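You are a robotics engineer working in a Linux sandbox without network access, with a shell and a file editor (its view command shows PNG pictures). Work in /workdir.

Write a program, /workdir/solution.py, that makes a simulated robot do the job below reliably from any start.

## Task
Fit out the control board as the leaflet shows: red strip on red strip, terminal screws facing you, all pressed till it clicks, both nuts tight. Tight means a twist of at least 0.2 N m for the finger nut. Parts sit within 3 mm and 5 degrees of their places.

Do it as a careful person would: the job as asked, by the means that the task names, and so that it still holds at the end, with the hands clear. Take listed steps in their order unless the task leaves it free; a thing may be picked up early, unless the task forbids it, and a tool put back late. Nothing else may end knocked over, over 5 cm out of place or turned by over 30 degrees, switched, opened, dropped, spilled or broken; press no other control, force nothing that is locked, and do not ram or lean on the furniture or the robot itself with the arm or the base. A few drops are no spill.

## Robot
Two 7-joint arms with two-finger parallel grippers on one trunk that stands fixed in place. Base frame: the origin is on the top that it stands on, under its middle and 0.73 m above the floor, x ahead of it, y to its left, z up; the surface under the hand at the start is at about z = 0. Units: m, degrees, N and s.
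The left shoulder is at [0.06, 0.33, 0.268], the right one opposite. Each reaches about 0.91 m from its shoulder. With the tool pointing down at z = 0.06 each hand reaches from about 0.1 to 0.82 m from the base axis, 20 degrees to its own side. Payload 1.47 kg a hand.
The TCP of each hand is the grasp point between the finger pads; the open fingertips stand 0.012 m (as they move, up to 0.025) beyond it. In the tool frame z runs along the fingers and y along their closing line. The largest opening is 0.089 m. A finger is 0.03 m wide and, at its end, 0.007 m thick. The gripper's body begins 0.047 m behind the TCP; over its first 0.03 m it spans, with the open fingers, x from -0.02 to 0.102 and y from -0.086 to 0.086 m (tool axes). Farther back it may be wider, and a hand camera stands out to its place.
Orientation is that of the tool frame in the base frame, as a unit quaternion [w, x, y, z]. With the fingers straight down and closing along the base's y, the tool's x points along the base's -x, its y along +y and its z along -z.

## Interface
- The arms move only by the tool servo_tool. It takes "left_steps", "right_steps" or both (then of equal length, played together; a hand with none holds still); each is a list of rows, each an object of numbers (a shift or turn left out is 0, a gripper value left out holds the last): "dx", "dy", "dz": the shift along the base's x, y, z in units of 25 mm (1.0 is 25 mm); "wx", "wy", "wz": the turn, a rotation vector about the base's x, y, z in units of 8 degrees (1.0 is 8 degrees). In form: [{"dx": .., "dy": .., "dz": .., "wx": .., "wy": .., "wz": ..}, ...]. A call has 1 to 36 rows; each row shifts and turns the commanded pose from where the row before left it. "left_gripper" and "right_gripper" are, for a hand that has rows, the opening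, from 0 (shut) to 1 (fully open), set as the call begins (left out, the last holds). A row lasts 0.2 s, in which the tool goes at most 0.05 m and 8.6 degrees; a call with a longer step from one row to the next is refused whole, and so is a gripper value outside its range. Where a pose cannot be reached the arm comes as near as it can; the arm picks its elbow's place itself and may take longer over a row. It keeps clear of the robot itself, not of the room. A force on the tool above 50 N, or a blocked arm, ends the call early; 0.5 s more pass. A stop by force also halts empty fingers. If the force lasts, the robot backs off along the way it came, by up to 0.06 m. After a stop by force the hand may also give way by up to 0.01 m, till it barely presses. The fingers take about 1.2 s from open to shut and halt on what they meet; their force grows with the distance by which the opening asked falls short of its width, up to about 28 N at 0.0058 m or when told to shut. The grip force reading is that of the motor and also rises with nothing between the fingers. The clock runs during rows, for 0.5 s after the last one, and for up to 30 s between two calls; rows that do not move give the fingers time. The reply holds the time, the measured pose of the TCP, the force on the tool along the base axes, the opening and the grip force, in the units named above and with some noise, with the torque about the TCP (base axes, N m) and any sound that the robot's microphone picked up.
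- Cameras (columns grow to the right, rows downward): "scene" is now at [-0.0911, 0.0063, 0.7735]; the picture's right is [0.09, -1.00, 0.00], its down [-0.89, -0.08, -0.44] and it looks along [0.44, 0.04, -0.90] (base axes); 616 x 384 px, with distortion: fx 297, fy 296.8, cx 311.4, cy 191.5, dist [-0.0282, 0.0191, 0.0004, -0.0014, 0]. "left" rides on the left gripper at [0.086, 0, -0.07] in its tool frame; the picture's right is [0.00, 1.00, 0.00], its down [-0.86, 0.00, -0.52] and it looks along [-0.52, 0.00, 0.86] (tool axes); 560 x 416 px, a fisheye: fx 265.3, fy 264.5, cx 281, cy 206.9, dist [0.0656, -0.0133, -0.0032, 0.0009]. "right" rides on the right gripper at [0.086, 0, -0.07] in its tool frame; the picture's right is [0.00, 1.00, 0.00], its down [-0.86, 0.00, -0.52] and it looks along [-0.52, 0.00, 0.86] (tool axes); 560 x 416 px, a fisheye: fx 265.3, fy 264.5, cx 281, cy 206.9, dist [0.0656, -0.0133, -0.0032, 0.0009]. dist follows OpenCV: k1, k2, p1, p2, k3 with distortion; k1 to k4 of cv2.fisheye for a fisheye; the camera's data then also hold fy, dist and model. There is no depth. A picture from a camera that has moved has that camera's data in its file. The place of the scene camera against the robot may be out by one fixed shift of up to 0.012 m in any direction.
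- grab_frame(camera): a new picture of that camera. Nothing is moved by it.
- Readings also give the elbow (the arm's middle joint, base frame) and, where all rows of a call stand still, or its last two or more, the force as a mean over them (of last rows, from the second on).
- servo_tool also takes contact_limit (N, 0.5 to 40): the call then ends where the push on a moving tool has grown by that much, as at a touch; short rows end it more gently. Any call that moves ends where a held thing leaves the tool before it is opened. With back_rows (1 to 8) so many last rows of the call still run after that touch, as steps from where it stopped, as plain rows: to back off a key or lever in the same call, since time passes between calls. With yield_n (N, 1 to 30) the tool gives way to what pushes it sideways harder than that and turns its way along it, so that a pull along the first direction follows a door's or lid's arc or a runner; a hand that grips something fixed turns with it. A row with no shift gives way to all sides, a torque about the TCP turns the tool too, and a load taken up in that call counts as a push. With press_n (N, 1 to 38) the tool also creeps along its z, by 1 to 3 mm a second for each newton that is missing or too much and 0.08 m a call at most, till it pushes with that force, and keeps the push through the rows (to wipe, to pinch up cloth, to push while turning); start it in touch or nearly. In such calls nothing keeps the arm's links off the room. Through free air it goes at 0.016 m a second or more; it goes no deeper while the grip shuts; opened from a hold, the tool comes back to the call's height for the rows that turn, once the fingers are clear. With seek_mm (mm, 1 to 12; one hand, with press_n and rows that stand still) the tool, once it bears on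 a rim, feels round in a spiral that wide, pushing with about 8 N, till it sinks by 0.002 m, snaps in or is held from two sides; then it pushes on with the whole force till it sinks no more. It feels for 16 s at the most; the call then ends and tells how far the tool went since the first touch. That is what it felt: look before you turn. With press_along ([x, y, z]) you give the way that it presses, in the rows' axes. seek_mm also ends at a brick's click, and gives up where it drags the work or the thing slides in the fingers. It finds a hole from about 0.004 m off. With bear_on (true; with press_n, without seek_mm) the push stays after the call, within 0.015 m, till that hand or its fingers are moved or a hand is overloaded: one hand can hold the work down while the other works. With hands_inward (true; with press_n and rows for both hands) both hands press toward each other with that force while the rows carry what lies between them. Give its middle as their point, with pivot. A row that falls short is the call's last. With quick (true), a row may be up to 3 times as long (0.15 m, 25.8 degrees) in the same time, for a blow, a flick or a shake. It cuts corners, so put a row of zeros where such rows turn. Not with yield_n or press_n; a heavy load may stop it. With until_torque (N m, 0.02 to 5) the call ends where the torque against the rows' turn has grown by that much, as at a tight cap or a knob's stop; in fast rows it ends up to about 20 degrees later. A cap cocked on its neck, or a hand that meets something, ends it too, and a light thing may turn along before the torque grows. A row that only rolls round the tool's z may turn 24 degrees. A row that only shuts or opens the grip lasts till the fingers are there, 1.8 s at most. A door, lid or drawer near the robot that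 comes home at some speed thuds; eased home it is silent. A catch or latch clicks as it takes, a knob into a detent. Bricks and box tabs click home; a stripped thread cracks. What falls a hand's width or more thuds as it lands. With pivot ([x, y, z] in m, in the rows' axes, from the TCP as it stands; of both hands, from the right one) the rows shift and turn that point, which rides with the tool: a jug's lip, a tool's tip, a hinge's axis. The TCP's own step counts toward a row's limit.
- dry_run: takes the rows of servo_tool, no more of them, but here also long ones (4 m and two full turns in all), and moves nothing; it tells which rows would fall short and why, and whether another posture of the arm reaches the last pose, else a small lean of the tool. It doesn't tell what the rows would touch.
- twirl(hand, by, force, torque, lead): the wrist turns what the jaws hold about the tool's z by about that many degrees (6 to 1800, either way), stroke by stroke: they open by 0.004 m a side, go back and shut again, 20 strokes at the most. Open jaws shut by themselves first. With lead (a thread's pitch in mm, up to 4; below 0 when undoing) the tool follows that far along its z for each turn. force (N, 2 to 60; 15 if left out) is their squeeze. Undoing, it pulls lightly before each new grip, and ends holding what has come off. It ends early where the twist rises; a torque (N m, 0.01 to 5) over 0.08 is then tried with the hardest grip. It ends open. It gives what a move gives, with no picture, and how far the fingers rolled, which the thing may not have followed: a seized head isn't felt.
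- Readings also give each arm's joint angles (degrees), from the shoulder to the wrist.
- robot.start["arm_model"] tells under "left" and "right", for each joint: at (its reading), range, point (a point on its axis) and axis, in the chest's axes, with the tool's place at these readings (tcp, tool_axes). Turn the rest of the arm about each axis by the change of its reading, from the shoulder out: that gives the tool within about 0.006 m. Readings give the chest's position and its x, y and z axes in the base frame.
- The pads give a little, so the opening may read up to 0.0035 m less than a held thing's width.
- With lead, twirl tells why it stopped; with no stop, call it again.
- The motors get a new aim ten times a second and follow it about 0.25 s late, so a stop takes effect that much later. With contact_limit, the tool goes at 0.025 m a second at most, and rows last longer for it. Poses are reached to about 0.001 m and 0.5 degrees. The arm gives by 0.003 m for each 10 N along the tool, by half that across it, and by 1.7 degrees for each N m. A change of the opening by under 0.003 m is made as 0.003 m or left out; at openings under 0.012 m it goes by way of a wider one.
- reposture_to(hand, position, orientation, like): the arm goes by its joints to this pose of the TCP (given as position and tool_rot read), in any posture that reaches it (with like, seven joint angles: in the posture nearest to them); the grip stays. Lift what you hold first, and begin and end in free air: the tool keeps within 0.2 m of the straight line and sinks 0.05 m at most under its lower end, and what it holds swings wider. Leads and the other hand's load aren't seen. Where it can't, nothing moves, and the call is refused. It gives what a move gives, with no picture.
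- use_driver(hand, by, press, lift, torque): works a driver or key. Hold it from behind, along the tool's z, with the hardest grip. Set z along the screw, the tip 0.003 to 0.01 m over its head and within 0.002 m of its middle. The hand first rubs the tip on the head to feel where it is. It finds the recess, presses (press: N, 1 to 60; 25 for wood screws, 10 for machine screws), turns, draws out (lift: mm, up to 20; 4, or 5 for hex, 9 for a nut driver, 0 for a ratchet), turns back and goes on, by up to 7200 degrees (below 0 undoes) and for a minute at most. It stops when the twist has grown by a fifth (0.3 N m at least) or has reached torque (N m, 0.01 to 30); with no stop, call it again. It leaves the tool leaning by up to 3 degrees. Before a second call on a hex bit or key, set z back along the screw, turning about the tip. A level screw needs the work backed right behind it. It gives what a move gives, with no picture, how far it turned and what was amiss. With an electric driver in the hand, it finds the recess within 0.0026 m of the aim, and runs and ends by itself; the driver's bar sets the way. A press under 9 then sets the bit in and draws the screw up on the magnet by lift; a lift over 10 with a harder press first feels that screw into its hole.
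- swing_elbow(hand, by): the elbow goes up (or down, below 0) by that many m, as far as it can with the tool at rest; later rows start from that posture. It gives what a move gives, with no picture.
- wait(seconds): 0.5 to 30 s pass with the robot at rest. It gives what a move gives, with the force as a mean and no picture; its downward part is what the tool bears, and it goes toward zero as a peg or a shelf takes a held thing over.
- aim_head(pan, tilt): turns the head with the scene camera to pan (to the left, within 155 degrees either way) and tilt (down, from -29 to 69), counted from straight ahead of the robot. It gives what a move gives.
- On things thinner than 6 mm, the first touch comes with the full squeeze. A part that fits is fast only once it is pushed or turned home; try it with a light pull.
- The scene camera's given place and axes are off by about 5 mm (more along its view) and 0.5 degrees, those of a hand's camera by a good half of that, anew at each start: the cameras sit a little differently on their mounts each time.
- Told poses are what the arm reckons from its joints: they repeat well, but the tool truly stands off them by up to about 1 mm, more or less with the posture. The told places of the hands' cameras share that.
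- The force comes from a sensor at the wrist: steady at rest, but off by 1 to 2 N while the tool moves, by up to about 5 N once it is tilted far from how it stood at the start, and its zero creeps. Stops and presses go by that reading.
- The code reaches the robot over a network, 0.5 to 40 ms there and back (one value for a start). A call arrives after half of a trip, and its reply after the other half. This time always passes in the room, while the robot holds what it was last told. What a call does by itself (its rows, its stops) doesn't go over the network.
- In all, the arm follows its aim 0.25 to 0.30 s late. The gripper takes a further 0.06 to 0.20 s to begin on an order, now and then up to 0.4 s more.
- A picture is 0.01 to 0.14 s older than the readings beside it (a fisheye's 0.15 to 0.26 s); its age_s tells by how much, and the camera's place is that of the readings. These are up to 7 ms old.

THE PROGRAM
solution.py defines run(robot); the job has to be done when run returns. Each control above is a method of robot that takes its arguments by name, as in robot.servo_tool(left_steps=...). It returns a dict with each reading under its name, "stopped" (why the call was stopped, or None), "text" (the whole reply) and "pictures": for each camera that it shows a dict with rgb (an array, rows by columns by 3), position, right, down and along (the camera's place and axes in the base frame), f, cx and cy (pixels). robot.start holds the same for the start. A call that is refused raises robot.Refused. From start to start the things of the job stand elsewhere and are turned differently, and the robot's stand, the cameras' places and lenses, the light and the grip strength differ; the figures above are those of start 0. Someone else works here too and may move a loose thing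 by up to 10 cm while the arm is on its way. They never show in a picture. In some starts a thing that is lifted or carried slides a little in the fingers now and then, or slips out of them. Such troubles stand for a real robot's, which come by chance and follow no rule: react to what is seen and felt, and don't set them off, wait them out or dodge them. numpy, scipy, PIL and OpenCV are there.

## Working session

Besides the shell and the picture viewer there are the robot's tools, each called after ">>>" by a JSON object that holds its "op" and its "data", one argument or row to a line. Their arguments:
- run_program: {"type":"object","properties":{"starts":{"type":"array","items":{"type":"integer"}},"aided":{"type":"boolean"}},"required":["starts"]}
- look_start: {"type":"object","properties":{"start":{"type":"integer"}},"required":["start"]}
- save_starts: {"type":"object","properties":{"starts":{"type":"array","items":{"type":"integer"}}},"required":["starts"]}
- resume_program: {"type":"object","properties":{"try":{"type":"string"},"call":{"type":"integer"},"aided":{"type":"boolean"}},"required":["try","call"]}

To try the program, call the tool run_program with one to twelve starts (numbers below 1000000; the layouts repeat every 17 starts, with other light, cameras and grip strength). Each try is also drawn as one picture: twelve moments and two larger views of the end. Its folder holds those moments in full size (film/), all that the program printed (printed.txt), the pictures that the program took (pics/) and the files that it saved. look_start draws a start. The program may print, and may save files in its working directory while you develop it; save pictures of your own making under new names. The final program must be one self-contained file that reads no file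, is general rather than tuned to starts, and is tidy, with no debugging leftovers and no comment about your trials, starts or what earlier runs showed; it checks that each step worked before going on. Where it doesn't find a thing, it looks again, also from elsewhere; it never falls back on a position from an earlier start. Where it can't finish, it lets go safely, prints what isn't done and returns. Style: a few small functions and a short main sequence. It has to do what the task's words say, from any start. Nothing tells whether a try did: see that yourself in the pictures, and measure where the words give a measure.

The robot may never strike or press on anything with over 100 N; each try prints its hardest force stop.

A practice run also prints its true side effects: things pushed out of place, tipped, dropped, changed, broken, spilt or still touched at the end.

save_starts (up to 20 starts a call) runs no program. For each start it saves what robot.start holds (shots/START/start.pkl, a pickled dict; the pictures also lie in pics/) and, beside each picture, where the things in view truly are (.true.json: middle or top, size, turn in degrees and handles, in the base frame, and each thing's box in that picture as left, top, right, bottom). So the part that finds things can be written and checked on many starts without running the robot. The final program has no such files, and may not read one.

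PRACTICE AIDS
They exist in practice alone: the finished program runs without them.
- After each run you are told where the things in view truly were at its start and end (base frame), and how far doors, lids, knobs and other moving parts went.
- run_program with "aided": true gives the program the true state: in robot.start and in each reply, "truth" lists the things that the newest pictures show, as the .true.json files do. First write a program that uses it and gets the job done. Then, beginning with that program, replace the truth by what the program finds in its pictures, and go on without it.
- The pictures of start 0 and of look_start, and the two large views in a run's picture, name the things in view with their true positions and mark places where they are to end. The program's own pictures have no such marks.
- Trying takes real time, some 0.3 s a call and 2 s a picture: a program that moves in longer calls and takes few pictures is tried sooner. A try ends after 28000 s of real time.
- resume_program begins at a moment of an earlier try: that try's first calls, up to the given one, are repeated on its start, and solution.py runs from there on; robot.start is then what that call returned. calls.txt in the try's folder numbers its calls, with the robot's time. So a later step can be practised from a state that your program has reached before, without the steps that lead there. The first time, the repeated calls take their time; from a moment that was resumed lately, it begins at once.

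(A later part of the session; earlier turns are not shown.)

```bash
cd /workdir/dev; cat src/a_geom.py src/b_models.py
```

```text
import contextlib
import functools
import itertools
import math
from dataclasses import dataclass

import cv2
import numpy as np
from scipy.spatial.transform import Rotation

MM = 0.001
X, Y, Z = np.eye(3)
inv, norm = np.linalg.inv, np.linalg.norm


# ---------------------------------------------------------------- poses (4 x 4 matrices)

def pose(axes=np.eye(3), place=(0, 0, 0)):
    matrix = np.eye(4)
    matrix[:3, :3], matrix[:3, 3] = axes, place
    return matrix


def shift(x=0.0, y=0.0, z=0.0):
    return pose(place=(x, y, z))


def turn(axis, degrees):
    return pose(cv2.Rodrigues(math.radians(degrees) * axis)[0])


def nudge(six):
    """Pose from a shift (mm) and a rotation vector (degrees)."""
    return pose(cv2.Rodrigues(np.radians(six[3:]).astype(float))[0], np.asarray(six[:3]) * MM)


def offset(start, end):
    """Shift (mm) and rotation vector (degrees) from one pose to another, in the first one's axes."""
    step = inv(start) @ end
    return np.r_[step[:3, 3] / MM, np.degrees(Rotation.from_matrix(step[:3, :3]).as_rotvec())]


def is_near(one, other, tolerance):
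    """Whether two poses differ by less than so many millimetres and degrees."""
    return norm(offset(one, other).reshape(2, 3), axis=1).max() < tolerance


def carry(matrix, points):
    return np.asarray(points) @ matrix[:3, :3].T + matrix[:3, 3]


def about(point, motion):
    """The same motion, with its turn made round a point."""
    return shift(*point) @ motion @ shift(*-np.asarray(point))


def unit(vector):
    return vector / norm(vector, axis=-1, keepdims=True)


def bearing(vector):
    return math.degrees(math.atan2(vector[1], vector[0]))


def wrap(degrees):
    return (degrees + 180) % 360 - 180


def pointing_down(place, camera_side, pitch=0):
    """Tool pose with the fingers down and the camera toward a bearing; a pitch raises the camera."""
    return shift(*place) @ turn(Z, camera_side + 180) @ turn(Y, 180 + pitch)


# ---------------------------------------------------------------- solid models (sizes in mm)

@dataclass
class Solid:
    """A convex body: its corners, and its faces as rows of outward normal and minus distance."""
    material: str
    corners: np.ndarray
    planes: np.ndarray

    def moved(self, matrix):
        return Solid(self.material, carry(matrix, self.corners), self.planes @ inv(matrix))

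    def points(self, spacing):
        """A grid of points over the faces of the solid's bounding box."""
        axes = [np.linspace(low, high, 2 + int((high - low) / spacing))
                for low, high in zip(self.corners.min(0), self.corners.max(0))]
        grid = np.stack(np.meshgrid(*axes), -1).reshape(-1, 3)
        return grid[((grid == grid.min(0)) | (grid == grid.max(0))).any(1)]


def prism(material, outline, low, high):
    outline = np.asarray(outline, float) * MM
    normals = unit(np.cross(np.c_[np.roll(outline, -1, 0) - outline, 0 * outline[:, 0]], Z))
    sides = np.c_[normals, -(normals[:, :2] * outline).sum(1)]
    corners = np.array([[x, y, z * MM] for z in (low, high) for x, y in outline])
    return Solid(material, corners, np.vstack([sides, [0, 0, 1, -high * MM], [0, 0, -1, low * MM]]))


def box(material, length, width, low, high, x=0, y=0):
    outline = np.array([[-1, -1], [1, -1], [1, 1], [-1, 1]]) * [length / 2, width / 2]
    return prism(material, outline + [x, y], low, high)


def rod(material, diameter, low, high, x=0, y=0, sides=16):
    angles = np.arange(sides) * 2 * np.pi / sides
    return prism(material, np.c_[np.cos(angles), np.sin(angles)] * diameter / 2 + [x, y], low, high)


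def walls(material, length, width, wall, low, high, x=0, y=0):
    """The four walls round a rectangular pocket, by their outer size."""
    return ([box(material, length, wall, low, high, x, y + side * (width - wall) / 2) for side in (-1, 1)]
            + [box(material, wall, width, low, high, x + side * (length - wall) / 2, y) for side in (-1, 1)])


class Shape:
    """Solids in one frame. Faces of one material that look the same way share a tint."""

    def __init__(self, solids):
        self.solids = solids
        self.corners = np.vstack([solid.corners for solid in solids])
        self.middle = (self.corners.min(0) + self.corners.max(0)) / 2
        self.radius = norm(self.corners - self.middle, axis=1).max()
        index = {}
        self.tints = [np.array([index.setdefault((solid.material, *np.round(plane[:3] * 0.9)), len(index))
                                for plane in solid.planes]) for solid in solids]
        self.materials = [key[0] for key in index]


# ---------------------------------------------------------------- the kit
# A part's frame lies in the middle of its foot, with the axes that it has when fitted. The board's
# frame lies under its middle, x away from the robot and y to the left.

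PCB_TOP, SOCKET_TOP, RAIL_TOP, STUD_TOP = 10.4, 18.4, 14.4, 52.6
DRIVER_SOCKETS = [(34, y) for y in (70, 42, 14, -14, -42, -70)]
RADIO_SOCKET = (-6, -42)
FUSE_SOCKETS = [(-36, y) for y in (72, 46, 20)]
TERMINAL_SOCKETS = [(-40, y) for y in (-14, -42, -70)]
STUDS = [(34, 96), (34, -96)]


def board_shape():
    def header(x, y, row):
        return (walls('red', 21.8, 4.4, 1.25, PCB_TOP, SOCKET_TOP, x, y + row)
                + walls('black', 21.8, 4.4, 1.25, PCB_TOP, SOCKET_TOP, x, y - row)
                + [box('black', 21.8, 2 * row - 4.4, PCB_TOP, SOCKET_TOP, x, y)])

    solids = [box('purple', 138, 211.5, 0, 6.8), box('pcb', 127, 178, 6.8, PCB_TOP),
              box('metal', 12, 14, PCB_TOP, 15.9, -2.2, 79), *header(*RADIO_SOCKET, 8.89)]
    for side, stud in zip((1, -1), STUDS):
        solids += [box('purple', 132, 17, 6.8, RAIL_TOP, 0, side * 97.5), box('purple', 2.5, 178, 6.8, 12.5, side * 64.7),
                   rod('metal', 5.4, RAIL_TOP, STUD_TOP, *stud, sides=8)]
    for (x, y), label in zip(DRIVER_SOCKETS, ['blue'] * 4 + ['gold'] * 2):
        solids += [*header(x, y, 6.35), rod('white', 6.7, 16.3, 16.6, 53.9, y, sides=8),
                   box(label, 6.5, 16, PCB_TOP, PCB_TOP + 0.1, 17.3, y)]
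    for (x, y), label in zip(FUSE_SOCKETS, ('red', 'blue', 'yellow')):
        solids += [*walls('black', 21, 7.6, 2.2, PCB_TOP, 18.9, x, y),
                   box(label, 8.6, 18.2, PCB_TOP, PCB_TOP + 0.1, -53.9, y)]
    for x, y in TERMINAL_SOCKETS:
        solids += walls('green', 11, 18, 1.6, PCB_TOP, SOCKET_TOP, x, y)
    return Shape(solids)


def tray_shape():
    """The grey plate with empty pockets that lies beside the board."""
    return Shape([box('grey', 89, 145, 0, 4)] + [wall for y in (-50, 0, 50) for wall in (
        walls('grey', 21, 7.6, 2.2, 4, 12, -25, y) + walls('grey', 11, 18, 1.6, 4, 12, 28, y))])


def module_solids(row, material):
    solids = [box(material, 20.2, 2 * row - 2.4, 8.2, 10.3)]
    for side, strip in ((1, 'red'), (-1, 'black')):
        solids += [box(strip, 20.2, 2.4, 6.1, 10.3, 0, side * row)]
        solids += [box('pin', 0.7, 0.7, 0, 10.6, 2.54 * x, side * row) for x in np.arange(-3.5, 4)]
    return solids


def driver_shape(colour):
    fins = [box(colour, 1.25, 10.1, 12.4, 23, 2.57 * x) for x in np.arange(-2.5, 3)]
    return Shape(module_solids(6.35, 'black') + [box(colour, 14.1, 10.1, 10.3, 12.4)] + fins)


def radio_shape():
    return Shape(module_solids(8.89, 'blue') + [box('metal', 13.3, 12.9, 10.3, 13.6, -2.2)])


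def fuse_shape(colour):
    return Shape([box(colour, 18.3, 4, 6.5, 17), box(colour, 19, 5.1, 17, 18.9)]
                 + [box('metal', 5, 0.7, 0, 6.5, x) for x in (-4.6, 4.6)])


def terminal_shape():
    screws = [rod('metal', 4.6, 0, 6.3, -15.3, y, sides=8).moved(turn(Y, 90) @ turn(X, 180)) for y in (-3.9, 3.9)]
    holes = [box('black', 4.4, 4.4, 20.6, 20.7, -0.4, y) for y in (-3.9, 3.9)]
    return Shape([box('green', 12.3, 15, 7.9, 20.6), box('green', 6.7, 14.1, 0, 7.9)] + screws + holes)


def pillar_shape():
    return Shape([rod('orange', 14, 0, 26), rod('hole', 6.9, -0.05, 26.05)])


def nut_shape():
    return Shape([rod('black', 25.7, 5, 13.2), rod('black', 14, 0, 5), rod('hole', 6.4, -0.05, 13.25)])


def bridge_shape():
    corner = np.array([[22, 100.7], [20.4, 104.4], [16.7, 106]])
    outline = np.vstack([corner, corner[::-1] * [-1, 1], -corner, corner[::-1] * [1, -1]])
    return Shape([prism('grey', outline, 0, 3.8)] + [rod('hole', 7.3, 3.8, 3.9, 0, y) for _, y in STUDS]
                 + [solid for y in (-41, 0, 41)
                    for solid in (box('black', 40.2, 40.2, 3.8, 13.1, 0, y), rod('white', 12.3, 13.1, 13.5, 0, y))])


@dataclass(eq=False)
class Kind:
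    name: str
    shape: Shape
    colour: str   # the material by which it is spotted
    rests: list   # the turns from upright in which it lies still, the commonest first
    twins: list   # the turns round its z that leave it as it was
    holds: list   # how it may be held to be fitted: the axis along which the fingers close, the fingertips' height

    def resting(self, rest, yaw=0):
        """Its pose when it lies on z = 0 with its middle over the origin."""
        turned = turn(Z, yaw) @ rest
        return shift(*-carry(turned, self.shape.middle)[:2], -carry(turned, self.shape.corners)[:, 2].min()) @ turned

    def points(self):
        return np.vstack([solid.points(max(MM, self.shape.radius / 35)) for solid in self.shape.solids])

    def grips(self):
        """Its poses in the tool frame, with the widths there, in which it can be fitted."""
        grips = []
        for (axis, height), side in itertools.product(self.holds, (1, -1)):
            held = self.points[self.points[:, 2] > height * MM] @ axis
            place = axis * (held.max() + held.min()) / 2 + Z * (height * MM + fingertip(np.ptp(held)))
            grips.append((inv(pose(np.c_[side * np.cross(Z, axis), side * axis, -Z], place)), np.ptp(held)))
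        return grips


UPRIGHT, OVERTURNED, HALF_TURN = pose(), turn(X, 180), turn(Z, 180)
ROUND = [turn(Z, angle) for angle in range(0, 360, 30)]
BOARD, TRAY = board_shape(), tray_shape()
BLUE_DRIVER, GOLD_DRIVER = (
    Kind(f'{colour} driver', driver_shape(colour), colour,
         [turn(X, 102), turn(X, -102), UPRIGHT, OVERTURNED, turn(Y, 103), turn(Y, -103)], [UPRIGHT], [(Y, 13)])
    for colour in ('blue', 'gold'))
RADIO = Kind('radio module', radio_shape(), 'blue',
             [UPRIGHT, OVERTURNED, turn(X, 80), turn(X, -80), turn(Y, 80), turn(Y, -80)], [UPRIGHT],
             [(X, 7), (Y, 7), (X, 11), (Y, 11)])
FUSES = [Kind(f'{amps} A fuse', fuse_shape(colour), colour, [turn(X, 88), turn(Y, 88), OVERTURNED],
              [UPRIGHT, HALF_TURN], [(Y, 13)]) for amps, colour in ((10, 'red'), (15, 'blue'), (20, 'yellow'))]
TERMINAL = Kind('terminal block', terminal_shape(), 'green',
                [turn(Y, -90), turn(Y, 90), turn(X, 90), turn(X, -90), UPRIGHT, OVERTURNED], [UPRIGHT],
                [(X, 14), (Y, 14)])
PILLAR = Kind('pillar', pillar_shape(), 'orange', [UPRIGHT, turn(X, 90)], ROUND, [(X, 14)])
BRIDGE = Kind('fan bridge', bridge_shape(), 'grey', [UPRIGHT], [UPRIGHT, HALF_TURN], [(X, 1)])
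NUT = Kind('finger nut', nut_shape(), 'black', [UPRIGHT, OVERTURNED, turn(X, 90), turn(X, 40)], ROUND,
           [(X, 4), (X, 9.5)])
KINDS = [BLUE_DRIVER, GOLD_DRIVER, RADIO, *FUSES, TERMINAL, PILLAR, BRIDGE, NUT]


@dataclass(eq=False)
class Part:
    kind: Kind
    pose: np.ndarray

    @property
    def middle(self):
        return carry(self.pose, self.kind.shape.middle)

    @property
    def item(self):
        return self.kind.shape, self.pose


# ---------------------------------------------------------------- the gripper (tool frame)

FULL_OPENING = 0.0888
CAMERA_MOUNT = shift(0.086, 0, -0.07) @ turn(Y, -31.15) @ turn(Z, 90)
PALM = [box('white', 50, 130, -70, -47), box('white', 76, 130, -140, -70), box('black', 65, 50, -110, -47, 72),
        box('black', 40, 50, -130, -72, -50), box('white', 90, 90, -300, -140)]


def fingertip(opening):
    """How far the fingertips stand beyond the TCP; they swing forward as they shut."""
    return math.sqrt(0.055 ** 2 - (opening / 2 - 0.00894) ** 2) - 0.03004


@functools.lru_cache(maxsize=64)
def finger_shape(opening):
    end, gap = fingertip(opening) / MM, opening / MM / 2
    return Shape([box('black', width, outer - inner, end - back, end - front, 0, side * (gap + (inner + outer) / 2))
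                  for side in (-1, 1) for width, inner, outer, front, back in (
                      (30, 0, 6.6, 0, 36), (15, 2, 12.6, 11, 42), (24, 4, 21, 37, 60), (22, 15, 45, 48, 65))])


@functools.lru_cache(maxsize=64)
def finger_points(opening):
    return np.vstack([solid.points(2.5 * MM) for solid in finger_shape(opening).solids])


def hands_clash(one, one_opening, other, other_opening):
    """Whether two grippers at these poses would touch."""
    for (tool, opening), (facing, width) in itertools.permutations([(one, one_opening), (other, other_opening)]):
        fingers, palm = (carry(inv(tool) @ facing, points) for points in (finger_points(width), PALM_POINTS))
        for solids, points, margin in ((finger_shape(opening).solids, fingers, 0.3 * MM),
                                       (PALM, np.vstack([fingers, palm]), 6 * MM)):
            if any(((points @ solid.planes[:, :3].T + solid.planes[:, 3]).max(1) < margin).any() for solid in solids):
                return True
    return False


PALM_POINTS = np.vstack([solid.points(15 * MM) for solid in PALM])
ROBOT_BASE = Shape([rod('grey', 104, 0, 125), box('black', 130, 60, 0, 125), box('black', 130, 56, 0, 800, -45)]
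                   + [rod('white', diameter, 0, height, 60, y) for y in (-330, 330)
                      for diameter, height in ((130, 14), (100, 360))])
```

```bash
cd /workdir/dev; cat src/c_view.py src/d_arm.py
```

```text
# ---------------------------------------------------------------- colours

WOOD = np.array([190.0, 150.0, 105.0])
PALETTE = {  # in a picture balanced on the wood: colour, least and most light, gloss, spread of the hue
    'wood': (WOOD, 0.3, 1.3, 0.25, 0.036),
    'blue': ((35, 80, 180), 0.15, 1.25, 0.6, 0.075),
    'gold': ((200, 135, 20), 0.2, 1.6, 0.25, 0.07),
    'yellow': ((235, 195, 25), 0.3, 1.3, 0.4, 0.06),
    'orange': ((215, 100, 20), 0.25, 1.25, 0.4, 0.06),
    'red': ((200, 35, 30), 0.12, 1.3, 0.7, 0.07),
    'green': ((62, 165, 78), 0.12, 1.3, 0.4, 0.085),
    'pcb': ((30, 80, 48), 0.3, 1.3, 0.9, 0.07),
    'purple': ((100, 65, 160), 0.25, 1.3, 0.6, 0.07),
    'black': ((45, 43, 41), 0.05, 1.9, 0, 0.07),
    'hole': ((24, 12, 8), 0.05, 2.5, 0, 0.2),
    'pin': ((170, 135, 55), 0.2, 1.8, 0.2, 0.09),
    'grey': ((188, 177, 162), 0.45, 1.2, 0, 0.04),
    'white': ((225, 215, 200), 0.65, 1.25, 0, 0.05),
    'metal': ((160, 153, 143), 0.3, 1.7, 0, 0.06),
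}


@functools.lru_cache(maxsize=None)
def colour_table(material):
    """For every colour, in steps of four, how unlike the material it is (0 to 1)."""
    colour, least, most, gloss, spread = PALETTE[material]

    def features(rgb):
        level = rgb.max(0) + 25
        return np.float32([(rgb[0] - rgb[1]) / level / spread, (rgb[1] - rgb[2]) / level / spread / 1.2,
                           np.log(level) / 0.2])

    colours = features(np.indices((64, 64, 64)).reshape(3, -1) * 4.0 + 2)
    apart = np.full(64 ** 3, np.inf, np.float32)
    for light, sheen in itertools.product(np.linspace(least ** 0.5, most ** 0.5, 8) ** 2, np.linspace(0, 1, 6)):
        pale = sheen * gloss * min(light, 1.1)
        shade = np.minimum(light * (np.array(colour) * (1 - pale) + max(*colour, 200) * pale), 255)
        apart = np.minimum(apart, ((colours - features(shade[:, None])) ** 2).sum(0) + 2 * sheen ** 2)
    return apart / (apart + 6)


def balance(rgb):
    """Channel gains that give the wood in a picture its usual colour."""
    pixels = rgb[::3, ::3].reshape(-1, 3).astype(float) + 1
    tone = np.log(pixels[:, :2] / pixels[:, 1:])
    usual = np.log(WOOD[:2] / WOOD[1:])
    for spread in (0.2, 0.12, 0.08):
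        wooden = (norm(tone - usual, axis=1) < spread) & (pixels[:, 0] > 70)
        if wooden.sum() < 200:
            return np.ones(3)
        usual = np.median(tone[wooden], 0)
    return WOOD / np.median(pixels[wooden], 0)


# ---------------------------------------------------------------- pictures and model fitting

PALM_ROW, LENS_CIRCLE, LENS_BLUR, EDGE_NOISE = 358, 290, 0.75, 12.0


class View:
    """A picture with its camera (x to the right, y down, z ahead) and the hand that carries it."""

    def __init__(self, picture, camera, tool=None, opening=0.0):
        self.rgb = (picture['rgb'] * balance(picture['rgb'])).astype(np.float32)
        self.camera, self.tool, self.opening = camera, tool, opening
        self.focal = np.array([picture['f'], picture['fy']])
        self.centre = np.array([picture['cx'], picture['cy']])
        self.fisheye, self.dist = picture['model'] == 'fisheye', picture['dist']
        self.framed, fingers = np.zeros((2, *self.rgb.shape[:2]), np.uint8)
        self.framed[2:PALM_ROW if self.fisheye else -2, 2:-2] = 1
        if self.fisheye:
            self.framed &= norm(np.dstack(np.indices(fingers.shape)[::-1]) - self.centre, axis=-1) < LENS_CIRCLE
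            for solid in finger_shape(round(opening, 4)).solids:
                outline = self.pixels(carry(tool, solid.points(10 * MM)))
                cv2.fillConvexPoly(fingers, cv2.convexHull(np.int32(outline + 0.5)), 1)
        self.clear = self.framed & ~grow(fingers, 7 if self.fisheye else 0)

    def pixels(self, points):
        x, y, z = np.moveaxis(carry(inv(self.camera), points), -1, 0)
        aside = np.hypot(x, y) + 1e-9
        ray = np.arctan2(aside, z) if self.fisheye else np.minimum(aside / np.maximum(z, 1e-6), 1.5)
        bent = ray * np.polyval([*self.dist[:4 if self.fisheye else 2][::-1], 1], ray * ray)
        return np.stack([x, y], -1) * (bent / aside)[..., None] * self.focal + self.centre

    def sample(self, points, past_fingers=True):
        """The colours at a grid of points, and where the picture holds them."""
        pixels = self.pixels(points).astype(np.float32)
        held = cv2.remap(self.clear if past_fingers else self.framed, pixels, None, cv2.INTER_NEAREST)
        return cv2.remap(self.rgb, pixels, None, cv2.INTER_CUBIC), held > 0


class Patch:
    """An undistorted square cut from a view round a point, seen square on to an axis or to the line of sight."""

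    def __init__(self, view, point, radius, axis=None, pitch=0.0, past_fingers=True):
        self.view, self.point = view, np.asarray(point, float)
        sight = self.point - view.camera[:3, 3]
        ahead = unit(sight) if axis is None else axis * np.sign(axis @ sight)
        right = unit(np.cross(np.cross(ahead, view.camera[:3, 0]), ahead))
        self.camera = pose(np.c_[right, np.cross(ahead, right), ahead], view.camera[:3, 3])
        self.size = int(2 * radius / max(pitch, norm(sight) / view.focal[0]))
        self.pitch = 2 * radius / self.size
        self.rgb, self.usable = view.sample(self.points(), past_fingers)
        self.shades = np.clip(self.rgb / 4, 0, 63).astype(np.int32) @ np.int32([64 * 64, 64, 1])

    def ticks(self, fine=1):
        """The slopes of the rays through the columns and through the rows."""
        steps = ((np.arange(self.size * fine) + 0.5) / fine - self.size / 2) * self.pitch
        x, y, z = carry(inv(self.camera), self.point)
        return np.float32((x + steps) / z), np.float32((y + steps) / z)

    def points(self):
        rays = np.dstack([*np.meshgrid(*self.ticks()), np.ones((self.size, self.size))])
        return carry(self.camera, rays * carry(inv(self.camera), self.point)[2])

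    def unlike(self, material):
        return colour_table(material)[self.shades]

    def unexplained(self, items):
        """How unlike each pixel is to the (shape, pose) pairs on the bare table."""
        return np.min([self.unlike(name) + ~grow(cover > 0, 2) * np.float32(0.2 if name == 'wood' else 1)
                       for name, cover in self.materials(items).items()], 0)

    def materials(self, items, fine=1):
        """For each material that (shape, pose) pairs would show, the share of each pixel that it covers."""
        names = np.array(['wood'] + [name for shape, _ in items for name in shape.materials])
        tints = self.render(items, fine)[0]
        return {name: cv2.resize(np.float32(names == name)[tints], (self.size,) * 2, interpolation=cv2.INTER_AREA)
                for name in set(names)}

    def render(self, items, fine=1):
        """The tint (0 for none) and the inverse depth that (shape, pose) pairs give each pixel."""
        columns, rows = self.ticks(fine)
        tints, nearness = np.zeros((len(rows),) * 2, np.int32), np.zeros((len(rows),) * 2, np.float32)
        first = 1
        for shape, placed in items:
            ahead = inv(self.camera) @ placed
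            back = inv(ahead)
            for solid, tint in zip(shape.solids, shape.tints):
                corners = carry(ahead, solid.corners)
                flat = corners[:, :2] / np.maximum(corners[:, 2:], 1e-4)
                (x0, y0), (x1, y1) = flat.min(0), flat.max(0)
                (left, right), (top, bottom) = columns.searchsorted((x0, x1)), rows.searchsorted((y0, y1))
                if left == right or top == bottom:
                    continue
                planes = solid.planes @ back
                front = planes[:, 3] > 0
                a, b, c = (planes[:, :3] / -(planes[:, 3:] + 1e-12)).T.astype(np.float32)[..., None, None]
                meet = (a * columns[left:right] + c) + b * rows[top:bottom, None]
                entries, window = meet[front], np.s_[top:bottom, left:right]
                entry = entries.min(0, initial=1e6)
                seen = (entry >= meet[~front].max(0)) & (entry > nearness[window]) & front.any()
                if seen.any():
                    nearness[window][seen] = entry[seen]
                    tints[window][seen] = first + tint[front][entries[:, seen].argmin(0)]
            first += len(shape.materials)
        return tints, nearness


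def blur(image, sigma):
    return cv2.GaussianBlur(image, (0, 0), sigma).reshape(image.shape)


def grow(mask, pixels):
    return cv2.dilate(mask.astype(np.uint8), np.ones((2 * pixels + 1,) * 2, np.uint8)) > 0


def compare(patch, scenes, sigma):
    """Least-squares terms for the edges of the first scene; each further scene is one step of a variable."""
    fine, size = (1 if sigma > 2 else 2 if patch.size > 130 else 3), patch.size

    def band(image, extra):
        soft = blur(image.astype(np.float32) * patch.usable[..., None], math.hypot(sigma, extra))
        return (soft - blur(soft, 2 + 2 * sigma)).reshape(size * size, -1)

    tints = [patch.render(scene, fine)[0] for scene in scenes]
    used, index = np.unique(tints[0], return_inverse=True)
    cell = np.arange(size * fine) // fine
    cover = np.bincount(((cell[:, None] * size + cell) * len(used) + index).ravel(), minlength=size * size * len(used))
    basis, seen = band(cover.reshape(size, size, -1) / fine ** 2, LENS_BLUR), band(patch.rgb, 0)
    clear = np.float32(~grow(~patch.usable, 2)).ravel()
    weight = clear
    for _ in range(2):
        solve = np.linalg.solve(basis.T @ (basis * weight[:, None]) + 0.01 * np.eye(len(used)), basis.T * weight)
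        colours = solve @ seen
        error = seen - basis @ colours
        misfit = (error ** 2).sum(1) / EDGE_NOISE ** 2
        weight = clear / (1 + misfit)
    palette = np.tile(np.median(colours, 0), (max(t.max() for t in tints) + 1, 1)).astype(np.float32)
    palette[used] = colours
    drawn = [band(cv2.resize(palette[t], (size, size), interpolation=cv2.INTER_AREA), LENS_BLUR) for t in tints]
    slopes = np.array([image - drawn[0] for image in drawn[1:]]).reshape(-1, size * size, 3)
    slopes = (slopes - basis @ (solve @ slopes)).reshape(-1, size * size * 3)
    weighted = slopes * np.repeat(weight, 3) / (EDGE_NOISE * 4 * sigma) ** 2
    gain = (clear * (np.log1p((seen ** 2).sum(1) / EDGE_NOISE ** 2) - np.log1p(misfit))).sum()
    return weighted @ slopes.T, weighted @ error.ravel(), gain


def fit(patches, scene, steps, leeway, sigmas):
    """Variables, starting from zero, at which scene(variables, view) matches the edges in the patches."""
    steps, values = np.asarray(steps, float), np.zeros(len(steps))
    for sigma in sigmas:
        for _ in range(5):
            steps = -steps
            moves = np.diag(steps * sigma)
            terms = [compare(patch, [scene(values + move, patch.view) for move in (0 * steps, *moves)], sigma)
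                     for patch in patches]
            curvature, slope, gain = (sum(term) for term in zip(*terms))
            prior = moves / leeway
            update = 1.3 * np.linalg.solve(curvature + prior @ prior, slope - prior @ (values / leeway))
            values = values + moves @ update
            if np.abs(update).max() < 0.4:
                break
    return values, gain


def refine(patches, items, pivot, leeway, sigmas=(2.1, 1.2, 0.7), fixed=()):
    """The motion that brings (shape, pose) pairs onto their edges; leeway (mm, degrees) is in the pivot's frame."""
    free = np.flatnonzero(leeway)
    step = min(patch.pitch for patch in patches) / MM * 0.7
    steps = np.repeat([step, math.degrees(step * MM / min(items[0][0].radius, patches[0].size * step * MM))], 3)

    def motion(values):
        return pivot @ nudge(np.bincount(free, values, 6)) @ inv(pivot)

    values, gain = fit(patches, lambda values, view: [(shape, motion(values) @ at) for shape, at in items] + list(fixed),
                       steps[free], np.array(leeway, float)[free], sigmas)
    return motion(values), gain


def search(patch, shape, poses, background=(), slide=0.0):
    """Slides each pose over the patch by colour. Gives (score, match, pose), the best first: the score is the area
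    (mm2) that the shape explains better than the background, the match how well it and its surroundings look."""
    plain, room = patch.unexplained(background), patch.size // 4
    costs = {name: patch.unlike(name) for name in set(shape.materials)}
    merits = {name: plain - cost for name, cost in costs.items()}
    costs['rim'] = 2 * np.maximum(plain - 0.4, 0)
    merits['rim'] = -costs['rim'] / 2
    costs, merits = ({name: np.pad(np.float32(image * patch.usable), room) for name, image in images.items()}
                     for images in (costs, merits))
    usable, found = np.pad(patch.usable, room), []
    for placed in poses:
        covers = patch.materials([(shape, placed)], 2)
        body = covers.pop('wood') < 1
        if not body.any():
            continue
        covers['rim'] = np.float32(grow(body, 1 + round(3 * MM / patch.pitch)) & ~grow(body, 1))
        left, top, width, height = cv2.boundingRect(np.uint8(covers['rim'] + body))
        covers = {name: cover[top:top + height, left:left + width] for name, cover in covers.items() if cover.any()}
        scores = sum(cv2.matchTemplate(merits[name], cover, cv2.TM_CCORR) for name, cover in covers.items())
        moves = (np.indices(scores.shape)[::-1].transpose(1, 2, 0) - [left + room, top + room]) * patch.pitch
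        row, column = np.unravel_index(np.argmax(scores - 1e9 * (norm(moves, axis=-1) > slide + 1e-6)), scores.shape)
        window = np.s_[row:row + height, column:column + width]
        area = sum((cover * usable[window]).sum() for name, cover in covers.items() if name != 'rim')
        wrong = sum((cover * costs[name][window]).sum() for name, cover in covers.items())
        found.append((scores[row, column] * (patch.pitch / MM) ** 2, (area - wrong) / (area + 1),
                      shift(*patch.camera[:3, :2] @ moves[row, column]) @ placed))
    return sorted(found, key=lambda entry: -entry[0])


# ---------------------------------------------------------------- what stands on the table

class Trouble(Exception):
    """A step didn't work out; the message says how."""


class Terrain:
    """Height maps of the known and of the strange things, and a map of where loose things lie, in cells of 1 mm."""
    CORNER, CELLS = np.array([-0.15, -0.85]), (1000, 1700)
    LOOSE_HEIGHT, TALLEST, SLOPE = 0.028, 0.29, 3.2

    def __init__(self):
        self.strange = np.zeros(self.CELLS, np.float32)
        self.loose = np.zeros(self.CELLS, bool)
        self.set_known([])

    def cells(self, points):
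        return tuple(np.clip(np.rint((points[..., axis] - self.CORNER[axis]) / MM).astype(int), 0, size - 1)
                     for axis, size in enumerate(self.CELLS))

    def beyond(self, x):
        return np.indices(self.CELLS, np.int16)[0] > (x - self.CORNER[0]) / MM

    def layer(self, items):
        """The height map of (shape, pose) pairs."""
        heights = np.zeros(self.CELLS, np.float32)
        solids = (carry(placed, solid.corners) for shape, placed in items for solid in shape.solids)
        for corners in sorted(solids, key=lambda corners: corners[:, 2].max()):
            outline = cv2.convexHull(np.int32(self.cells(corners)[::-1]).T.copy())
            cv2.fillConvexPoly(heights, outline, float(corners[:, 2].max()))
        return heights

    def set_known(self, items):
        self.known = self.layer([(ROBOT_BASE, pose()), *items])
        self.update()

    def set_strange(self, covered):
        """Takes what covers these cells to rise from its front edge as steeply as a standing leaflet."""
        rows = np.arange(self.CELLS[0], dtype=np.float32)[:, None]
        behind = cv2.dilate(rows - np.maximum.accumulate(rows * ~covered), np.ones((1, 25), np.uint8)) * MM
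        self.strange = np.minimum(behind * self.SLOPE + 0.015, self.TALLEST) * covered
        self.update()

    def update(self):
        self.heights = np.maximum(self.known, self.strange)
        self.grown = {margin: cv2.dilate(self.heights, cv2.getStructuringElement(cv2.MORPH_ELLIPSE, (2 * margin + 1,) * 2))
                      for margin in (2, 9)}

    def clearance(self, points, margin=9):
        """The least height of the points over what stands within a margin (2 or 9 mm) of them."""
        return (points[..., 2] - self.grown[margin][self.cells(points)]).min(-1)

    def crowding(self, points):
        """How many of the points may be inside loose things."""
        return np.count_nonzero(self.loose[self.cells(points)] & (points[:, 2] < self.LOOSE_HEIGHT))


# ---------------------------------------------------------------- the arms

LINKS = [(0, 0, 0), (0, 0, 0.293), (0.0525, 0, 0), (-0.0775, 0, 0.3425), (0, 0, 0), (-0.076, 0, 0), (0, 0, 0.247)]
EASY_LOW, EASY_HIGH = np.array([-130, -75, -1, 50, -95, 15, -150]), np.array([130, 85, 1, 172, 95, 135, 150])


def awkwardness(joints):
    return (((2 * joints - EASY_LOW - EASY_HIGH) / (EASY_HIGH - EASY_LOW)) ** 4).sum()


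class Link:
    """The robot's controls, with the latest readings."""

    def __init__(self, robot):
        self.robot, self.readings = robot, robot.start

    def call(self, control, **arguments):
        try:
            self.readings = getattr(self.robot, control)(**arguments)
        except self.robot.Refused as refusal:
            raise Trouble(f'{control} was refused: {refusal}') from refusal
        return self.readings

    def picture(self, camera):
        picture = self.robot.grab_frame(camera=camera)['pictures'][camera]
        axes = Rotation.from_matrix(np.c_[picture['right'], picture['down'], picture['along']]).as_matrix()
        return picture, pose(axes, picture['position'])


class Arm:
    def __init__(self, link, side, terrain):
        self.link, self.side, self.terrain = link, side, terrain
        self.sign = 1 if side == 'right' else -1
        self.shoulder = np.array([0.06, -0.33 * self.sign, 0.268])
        self.home = pointing_down((0.27, -0.58 * self.sign, 0.33), -50 * self.sign)
        self.eye = CAMERA_MOUNT  # the camera's pose in the tool frame
        self.aim = self.tool  # the pose last commanded
        self.other, self.busy = None, False
        self.load = None  # the kind of part in the fingers and its pose in the tool frame

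    def reading(self, name):
        return np.array(self.link.readings[f'{self.side}_{name}'], float)

    @property
    def tool(self):
        return pose(Rotation.from_quat(np.roll(self.reading('tool_rot'), -1)).as_matrix(), self.reading('position'))

    @property
    def joints(self):
        return self.reading('joint angles')

    @property
    def opening(self):
        return float(self.reading('opening'))

    @property
    def fingers(self):
        return finger_shape(round(self.opening, 4)), self.tool

    @property
    def held(self):
        kind, grip = self.load
        return Part(kind, self.tool @ grip)

    def check_load(self):
        if self.opening < 2 * MM:
            kind, self.load = self.load[0], None
            raise Trouble(f'the {kind.name} has left the {self.side} hand')

    def look(self):
        picture, camera = self.link.picture(self.side)
        tool = pose((camera @ inv(CAMERA_MOUNT))[:3, :3], self.reading('position'))
        return View(picture, tool @ self.eye, tool, self.opening)

    # --- kinematics

    def chain(self, joints):
        """The tool's pose and the places of the joints."""
        frame, places = shift(*self.shoulder), []
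        for number, (angle, link) in enumerate(zip(joints, LINKS)):
            frame = frame @ turn(Y if number % 2 else Z * self.sign, angle) @ shift(*link)
            places.append(frame[:3, 3])
        return frame @ HALF_TURN, places

    def posture(self, tool):
        """The elbow-up joint angles for a tool pose, or None where they would be awkward."""
        along = tool[:3, 2]
        wrist = tool[:3, 3] - 0.247 * along - self.shoulder
        upper, lower = math.hypot(0.293, 0.0525), math.hypot(0.3425, 0.0775)
        forearm = unit(wrist)
        for _ in range(30):
            aside = unit(forearm - along * (forearm @ along))
            target = wrist - 0.076 * aside
            span = min(max(norm(target), 0.1), upper + lower - 0.005)
            swing = math.atan2(target[1], target[0])
            lift = (math.acos(target[2] / norm(target)) - math.atan2(0.0525, 0.293)
                    - math.acos((upper ** 2 + span ** 2 - lower ** 2) / (2 * upper * span)))
            bend = (math.pi + math.atan2(0.0525, 0.293) + math.atan2(0.0775, 0.3425)
                    - math.acos((upper ** 2 + lower ** 2 - span ** 2) / (2 * upper * lower)))
            before, slope = forearm, lift + bend
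            forearm = np.array([math.sin(slope) * math.cos(swing), math.sin(slope) * math.sin(swing), math.cos(slope)])
            if norm(forearm - before) < 1e-3:
                break
        hinge, wrist_hinge = np.array([-math.sin(swing), math.cos(swing), 0]), np.cross(forearm, along)
        roll = math.atan2(np.cross(hinge, wrist_hinge) @ forearm, hinge @ wrist_hinge)
        spin = math.atan2(np.cross(aside, tool[:3, 0]) @ along, aside @ tool[:3, 0])
        joints = np.degrees([swing * self.sign, lift, 0, bend, roll * self.sign,
                             math.acos(np.clip(forearm @ along, -1, 1)), spin * self.sign])
        reached = norm(forearm - before) < 1e-3 and span == norm(target)
        return joints if reached and (joints >= EASY_LOW).all() and (joints <= EASY_HIGH).all() else None

    def strain(self, tool):
        """How awkward it is to hold the palm and the links at a pose; infinite where that can't be done."""
        joints = self.posture(tool)
        if joints is None or self.terrain.clearance(self.bulk(joints)) < 0.004:
            return math.inf
        return awkwardness(joints)

    def effort(self, joints):
        """How awkward a posture is, and how far from the present one."""
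        return awkwardness(joints) + min(np.abs(joints - self.joints).max() / 60, 1)

    def balls(self, joints):
        """Balls (x, y, z, radius) that enclose the links and the hand."""
        tool, places = self.chain(joints)
        line = [self.shoulder * [1, 1, 0.3], self.shoulder, places[2], places[3], places[5], carry(tool, -0.12 * Z)]
        links = np.vstack([np.linspace(a, b, 4, endpoint=False) for a, b in zip(line, line[1:])])
        hand = carry(tool, [(0, -0.035, -0.09), (0, 0.035, -0.09), (0.075, 0, -0.08), (0, -0.03, -0.035),
                            (0, 0.03, -0.035), (0, 0, 0.012)])
        return np.vstack([np.c_[links, np.repeat([0.06, 0.075, 0.065, 0.055, 0.05], 4)],
                          np.c_[hand, [0.05, 0.05, 0.04, 0.03, 0.03, 0.03]]])

    def bulk(self, joints):
        """Points on the palm, the wrist and the forearm."""
        balls = self.balls(joints)[10:20]
        shell = unit(np.array([step for step in itertools.product((-1, 0, 1), (-1, 0, 1), (-1, 0)) if any(step)], float))
        return np.vstack([carry(self.chain(joints)[0], PALM_POINTS),
                          (balls[:, None, :3] + balls[:, None, 3:] * shell).reshape(-1, 3)])

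    def gap_to(self, joints, other_joints):
        mine, theirs = self.balls(joints), self.other.balls(other_joints)
        return (norm(mine[:, None, :3] - theirs[:, :3], axis=-1) - mine[:, 3:] - theirs[:, 3]).min()

    def can_pass(self, joints):
        """Whether the arm, with its fingers and load, stays well clear of the table's things in this posture."""
        tool = self.chain(joints)[0]
        points = carry(tool, finger_points(round(self.opening, 3))[::3])
        if self.load:
            kind, grip = self.load
            points = np.vstack([points, carry(tool @ grip, kind.points[::7])])
        bulk = self.bulk(joints)
        return (min(points[:, 2].min(), bulk[:, 2].min()) > Terrain.LOOSE_HEIGHT + 0.005
                and self.terrain.clearance(points) > 0.008 and self.terrain.clearance(bulk) > 0.004)

    # --- motion

    def servo(self, rows, opening=None, **options):
        if opening is not None:
            options[f'{self.side}_gripper'] = float(np.clip(opening / FULL_OPENING, 0, 1))
        return self.link.call('servo_tool', **{f'{self.side}_steps': rows}, **options)

    def move(self, goal, step, settle=0, **options):
        """Plays a straight line from the commanded pose, which the tool follows only to within a millimetre."""
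        move = goal[:3, 3] - self.aim[:3, 3]
        spin = self.aim[:3, :3] @ offset(self.aim, goal)[3:]
        count = min(math.ceil(max(norm(move) / step, norm(spin) / 7, 1)), 32)
        row = dict(zip(('dx', 'dy', 'dz', 'wx', 'wy', 'wz'), np.r_[move / 0.025, spin / 8] / count))
        stopped = self.servo([row] * count + [{}] * settle, **options)['stopped']
        self.aim = goal if not stopped and is_near(self.tool, goal, 1.8) else self.tool
        return stopped

    def glide(self, goal, settle=2, step=0.03, **options):
        """A straight move through free air."""
        stopped = self.move(goal, step, settle, **options)
        if not stopped and not is_near(self.tool, goal, 1.8):
            stopped = self.move(goal, step, settle)
        if stopped or not is_near(self.tool, goal, 5):
            raise Trouble(f'the {self.side} hand fell short: {stopped or "out of reach"}')

    def feel_to(self, goal, limit=4.0, step=0.004):
        """A slow straight move that ends at a touch; tells how far (m) it stayed short."""
        self.move(goal, step, 1, contact_limit=limit)
        return norm(self.tool[:3, 3] - goal[:3, 3])

    def press(self, force, rows=5, **options):
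        """Pushes along the fingers."""
        reply = self.servo([{}] * rows, press_n=force, **options)
        self.aim = self.tool
        return reply

    def set_opening(self, opening):
        self.servo([{}], opening)

    def route(self, start, joints, goal):
        """The lowest clear way: straight up, across by the joints, straight down. Gives the two corners."""
        def between(one, other):
            return np.linspace(one, other, 2 + int(np.abs(other - one).max() / 4))

        end, others = self.posture(goal), self.other.joints
        if end is None or self.gap_to(end, others) < 0:
            return None
        least_gap = min(self.gap_to(joints, others) - MM, 0)
        for rise in (0, 0.015, 0.03, 0.05, 0.08, 0.12, 0.18, 0.25, 0.32):
            level = min(start[2, 3], goal[2, 3]) + rise
            up, over = (shift(z=max(level - corner[2, 3], 0)) @ corner for corner in (start, goal))
            first, last = joints if level <= start[2, 3] else self.posture(up), self.posture(over)
            if first is not None and last is not None and all(map(self.can_pass, between(first, last))) and all(
                    self.gap_to(passing, others) > least_gap
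                    for leg in ((joints, first), (first, last), (last, end)) for passing in between(*leg)):
                return up, over
        return None

    def routes(self, goal):
        """Ways to a pose, the direct one if there is one, else over a stop high in front of the shoulder."""
        direct = self.route(self.tool, self.joints, goal)
        if direct:
            return [(*direct, goal)]
        for across in (0, 0.15, -0.15):
            stop = pointing_down(self.shoulder + (0.27, across * self.sign, 0.06), 0)
            there, onward = self.route(self.tool, self.joints, stop), self.route(stop, self.posture(stop), goal)
            if there and onward:
                return [(*there, stop), (*onward, goal)]
        return None

    def travel(self, goal, settle=2, opening=None):
        """Goes to a pose in free air, round whatever is in the way; the other hand makes room if it may."""
        ways = self.routes(goal)
        if not ways and not self.other.busy:
            with self.keeping_still():
                self.other.park()
            ways = self.routes(goal)
        if not ways:
            raise Trouble(f'the {self.side} hand finds no clear way')
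        for up, over, end in ways:
            if up[2, 3] > self.tool[2, 3] + MM:
                self.glide(up, settle=0)
            if np.abs(self.posture(over) - self.joints).max() > 12:
                self.swing_to(over)
            elif over[2, 3] > end[2, 3] + MM:
                self.glide(over, settle=0)
            if end is not goal and over[2, 3] > end[2, 3] + MM:
                self.glide(end, settle=0)
        if settle or opening is not None or not is_near(self.tool, goal, 2):
            self.glide(goal, settle, opening=opening)

    def swing_to(self, goal):
        reply = self.link.call('reposture_to', hand=self.side, position=goal[:3, 3].tolist(),
                               orientation=np.roll(Rotation.from_matrix(goal[:3, :3]).as_quat(), 1).tolist(),
                               like=self.posture(goal).tolist())
        self.aim = self.tool if reply['stopped'] else goal
        if reply['stopped']:
            raise Trouble(f'the {self.side} hand was stopped: {reply["stopped"]}')

    def park(self):
        if not is_near(self.tool, self.home, 10):
            self.travel(self.home, settle=0)

    @contextlib.contextmanager
    def keeping_still(self):
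        """Keeps the other hand from sending this one out of its way."""
        before, self.busy = self.busy, True
        try:
            yield
        finally:
            self.busy = before
```

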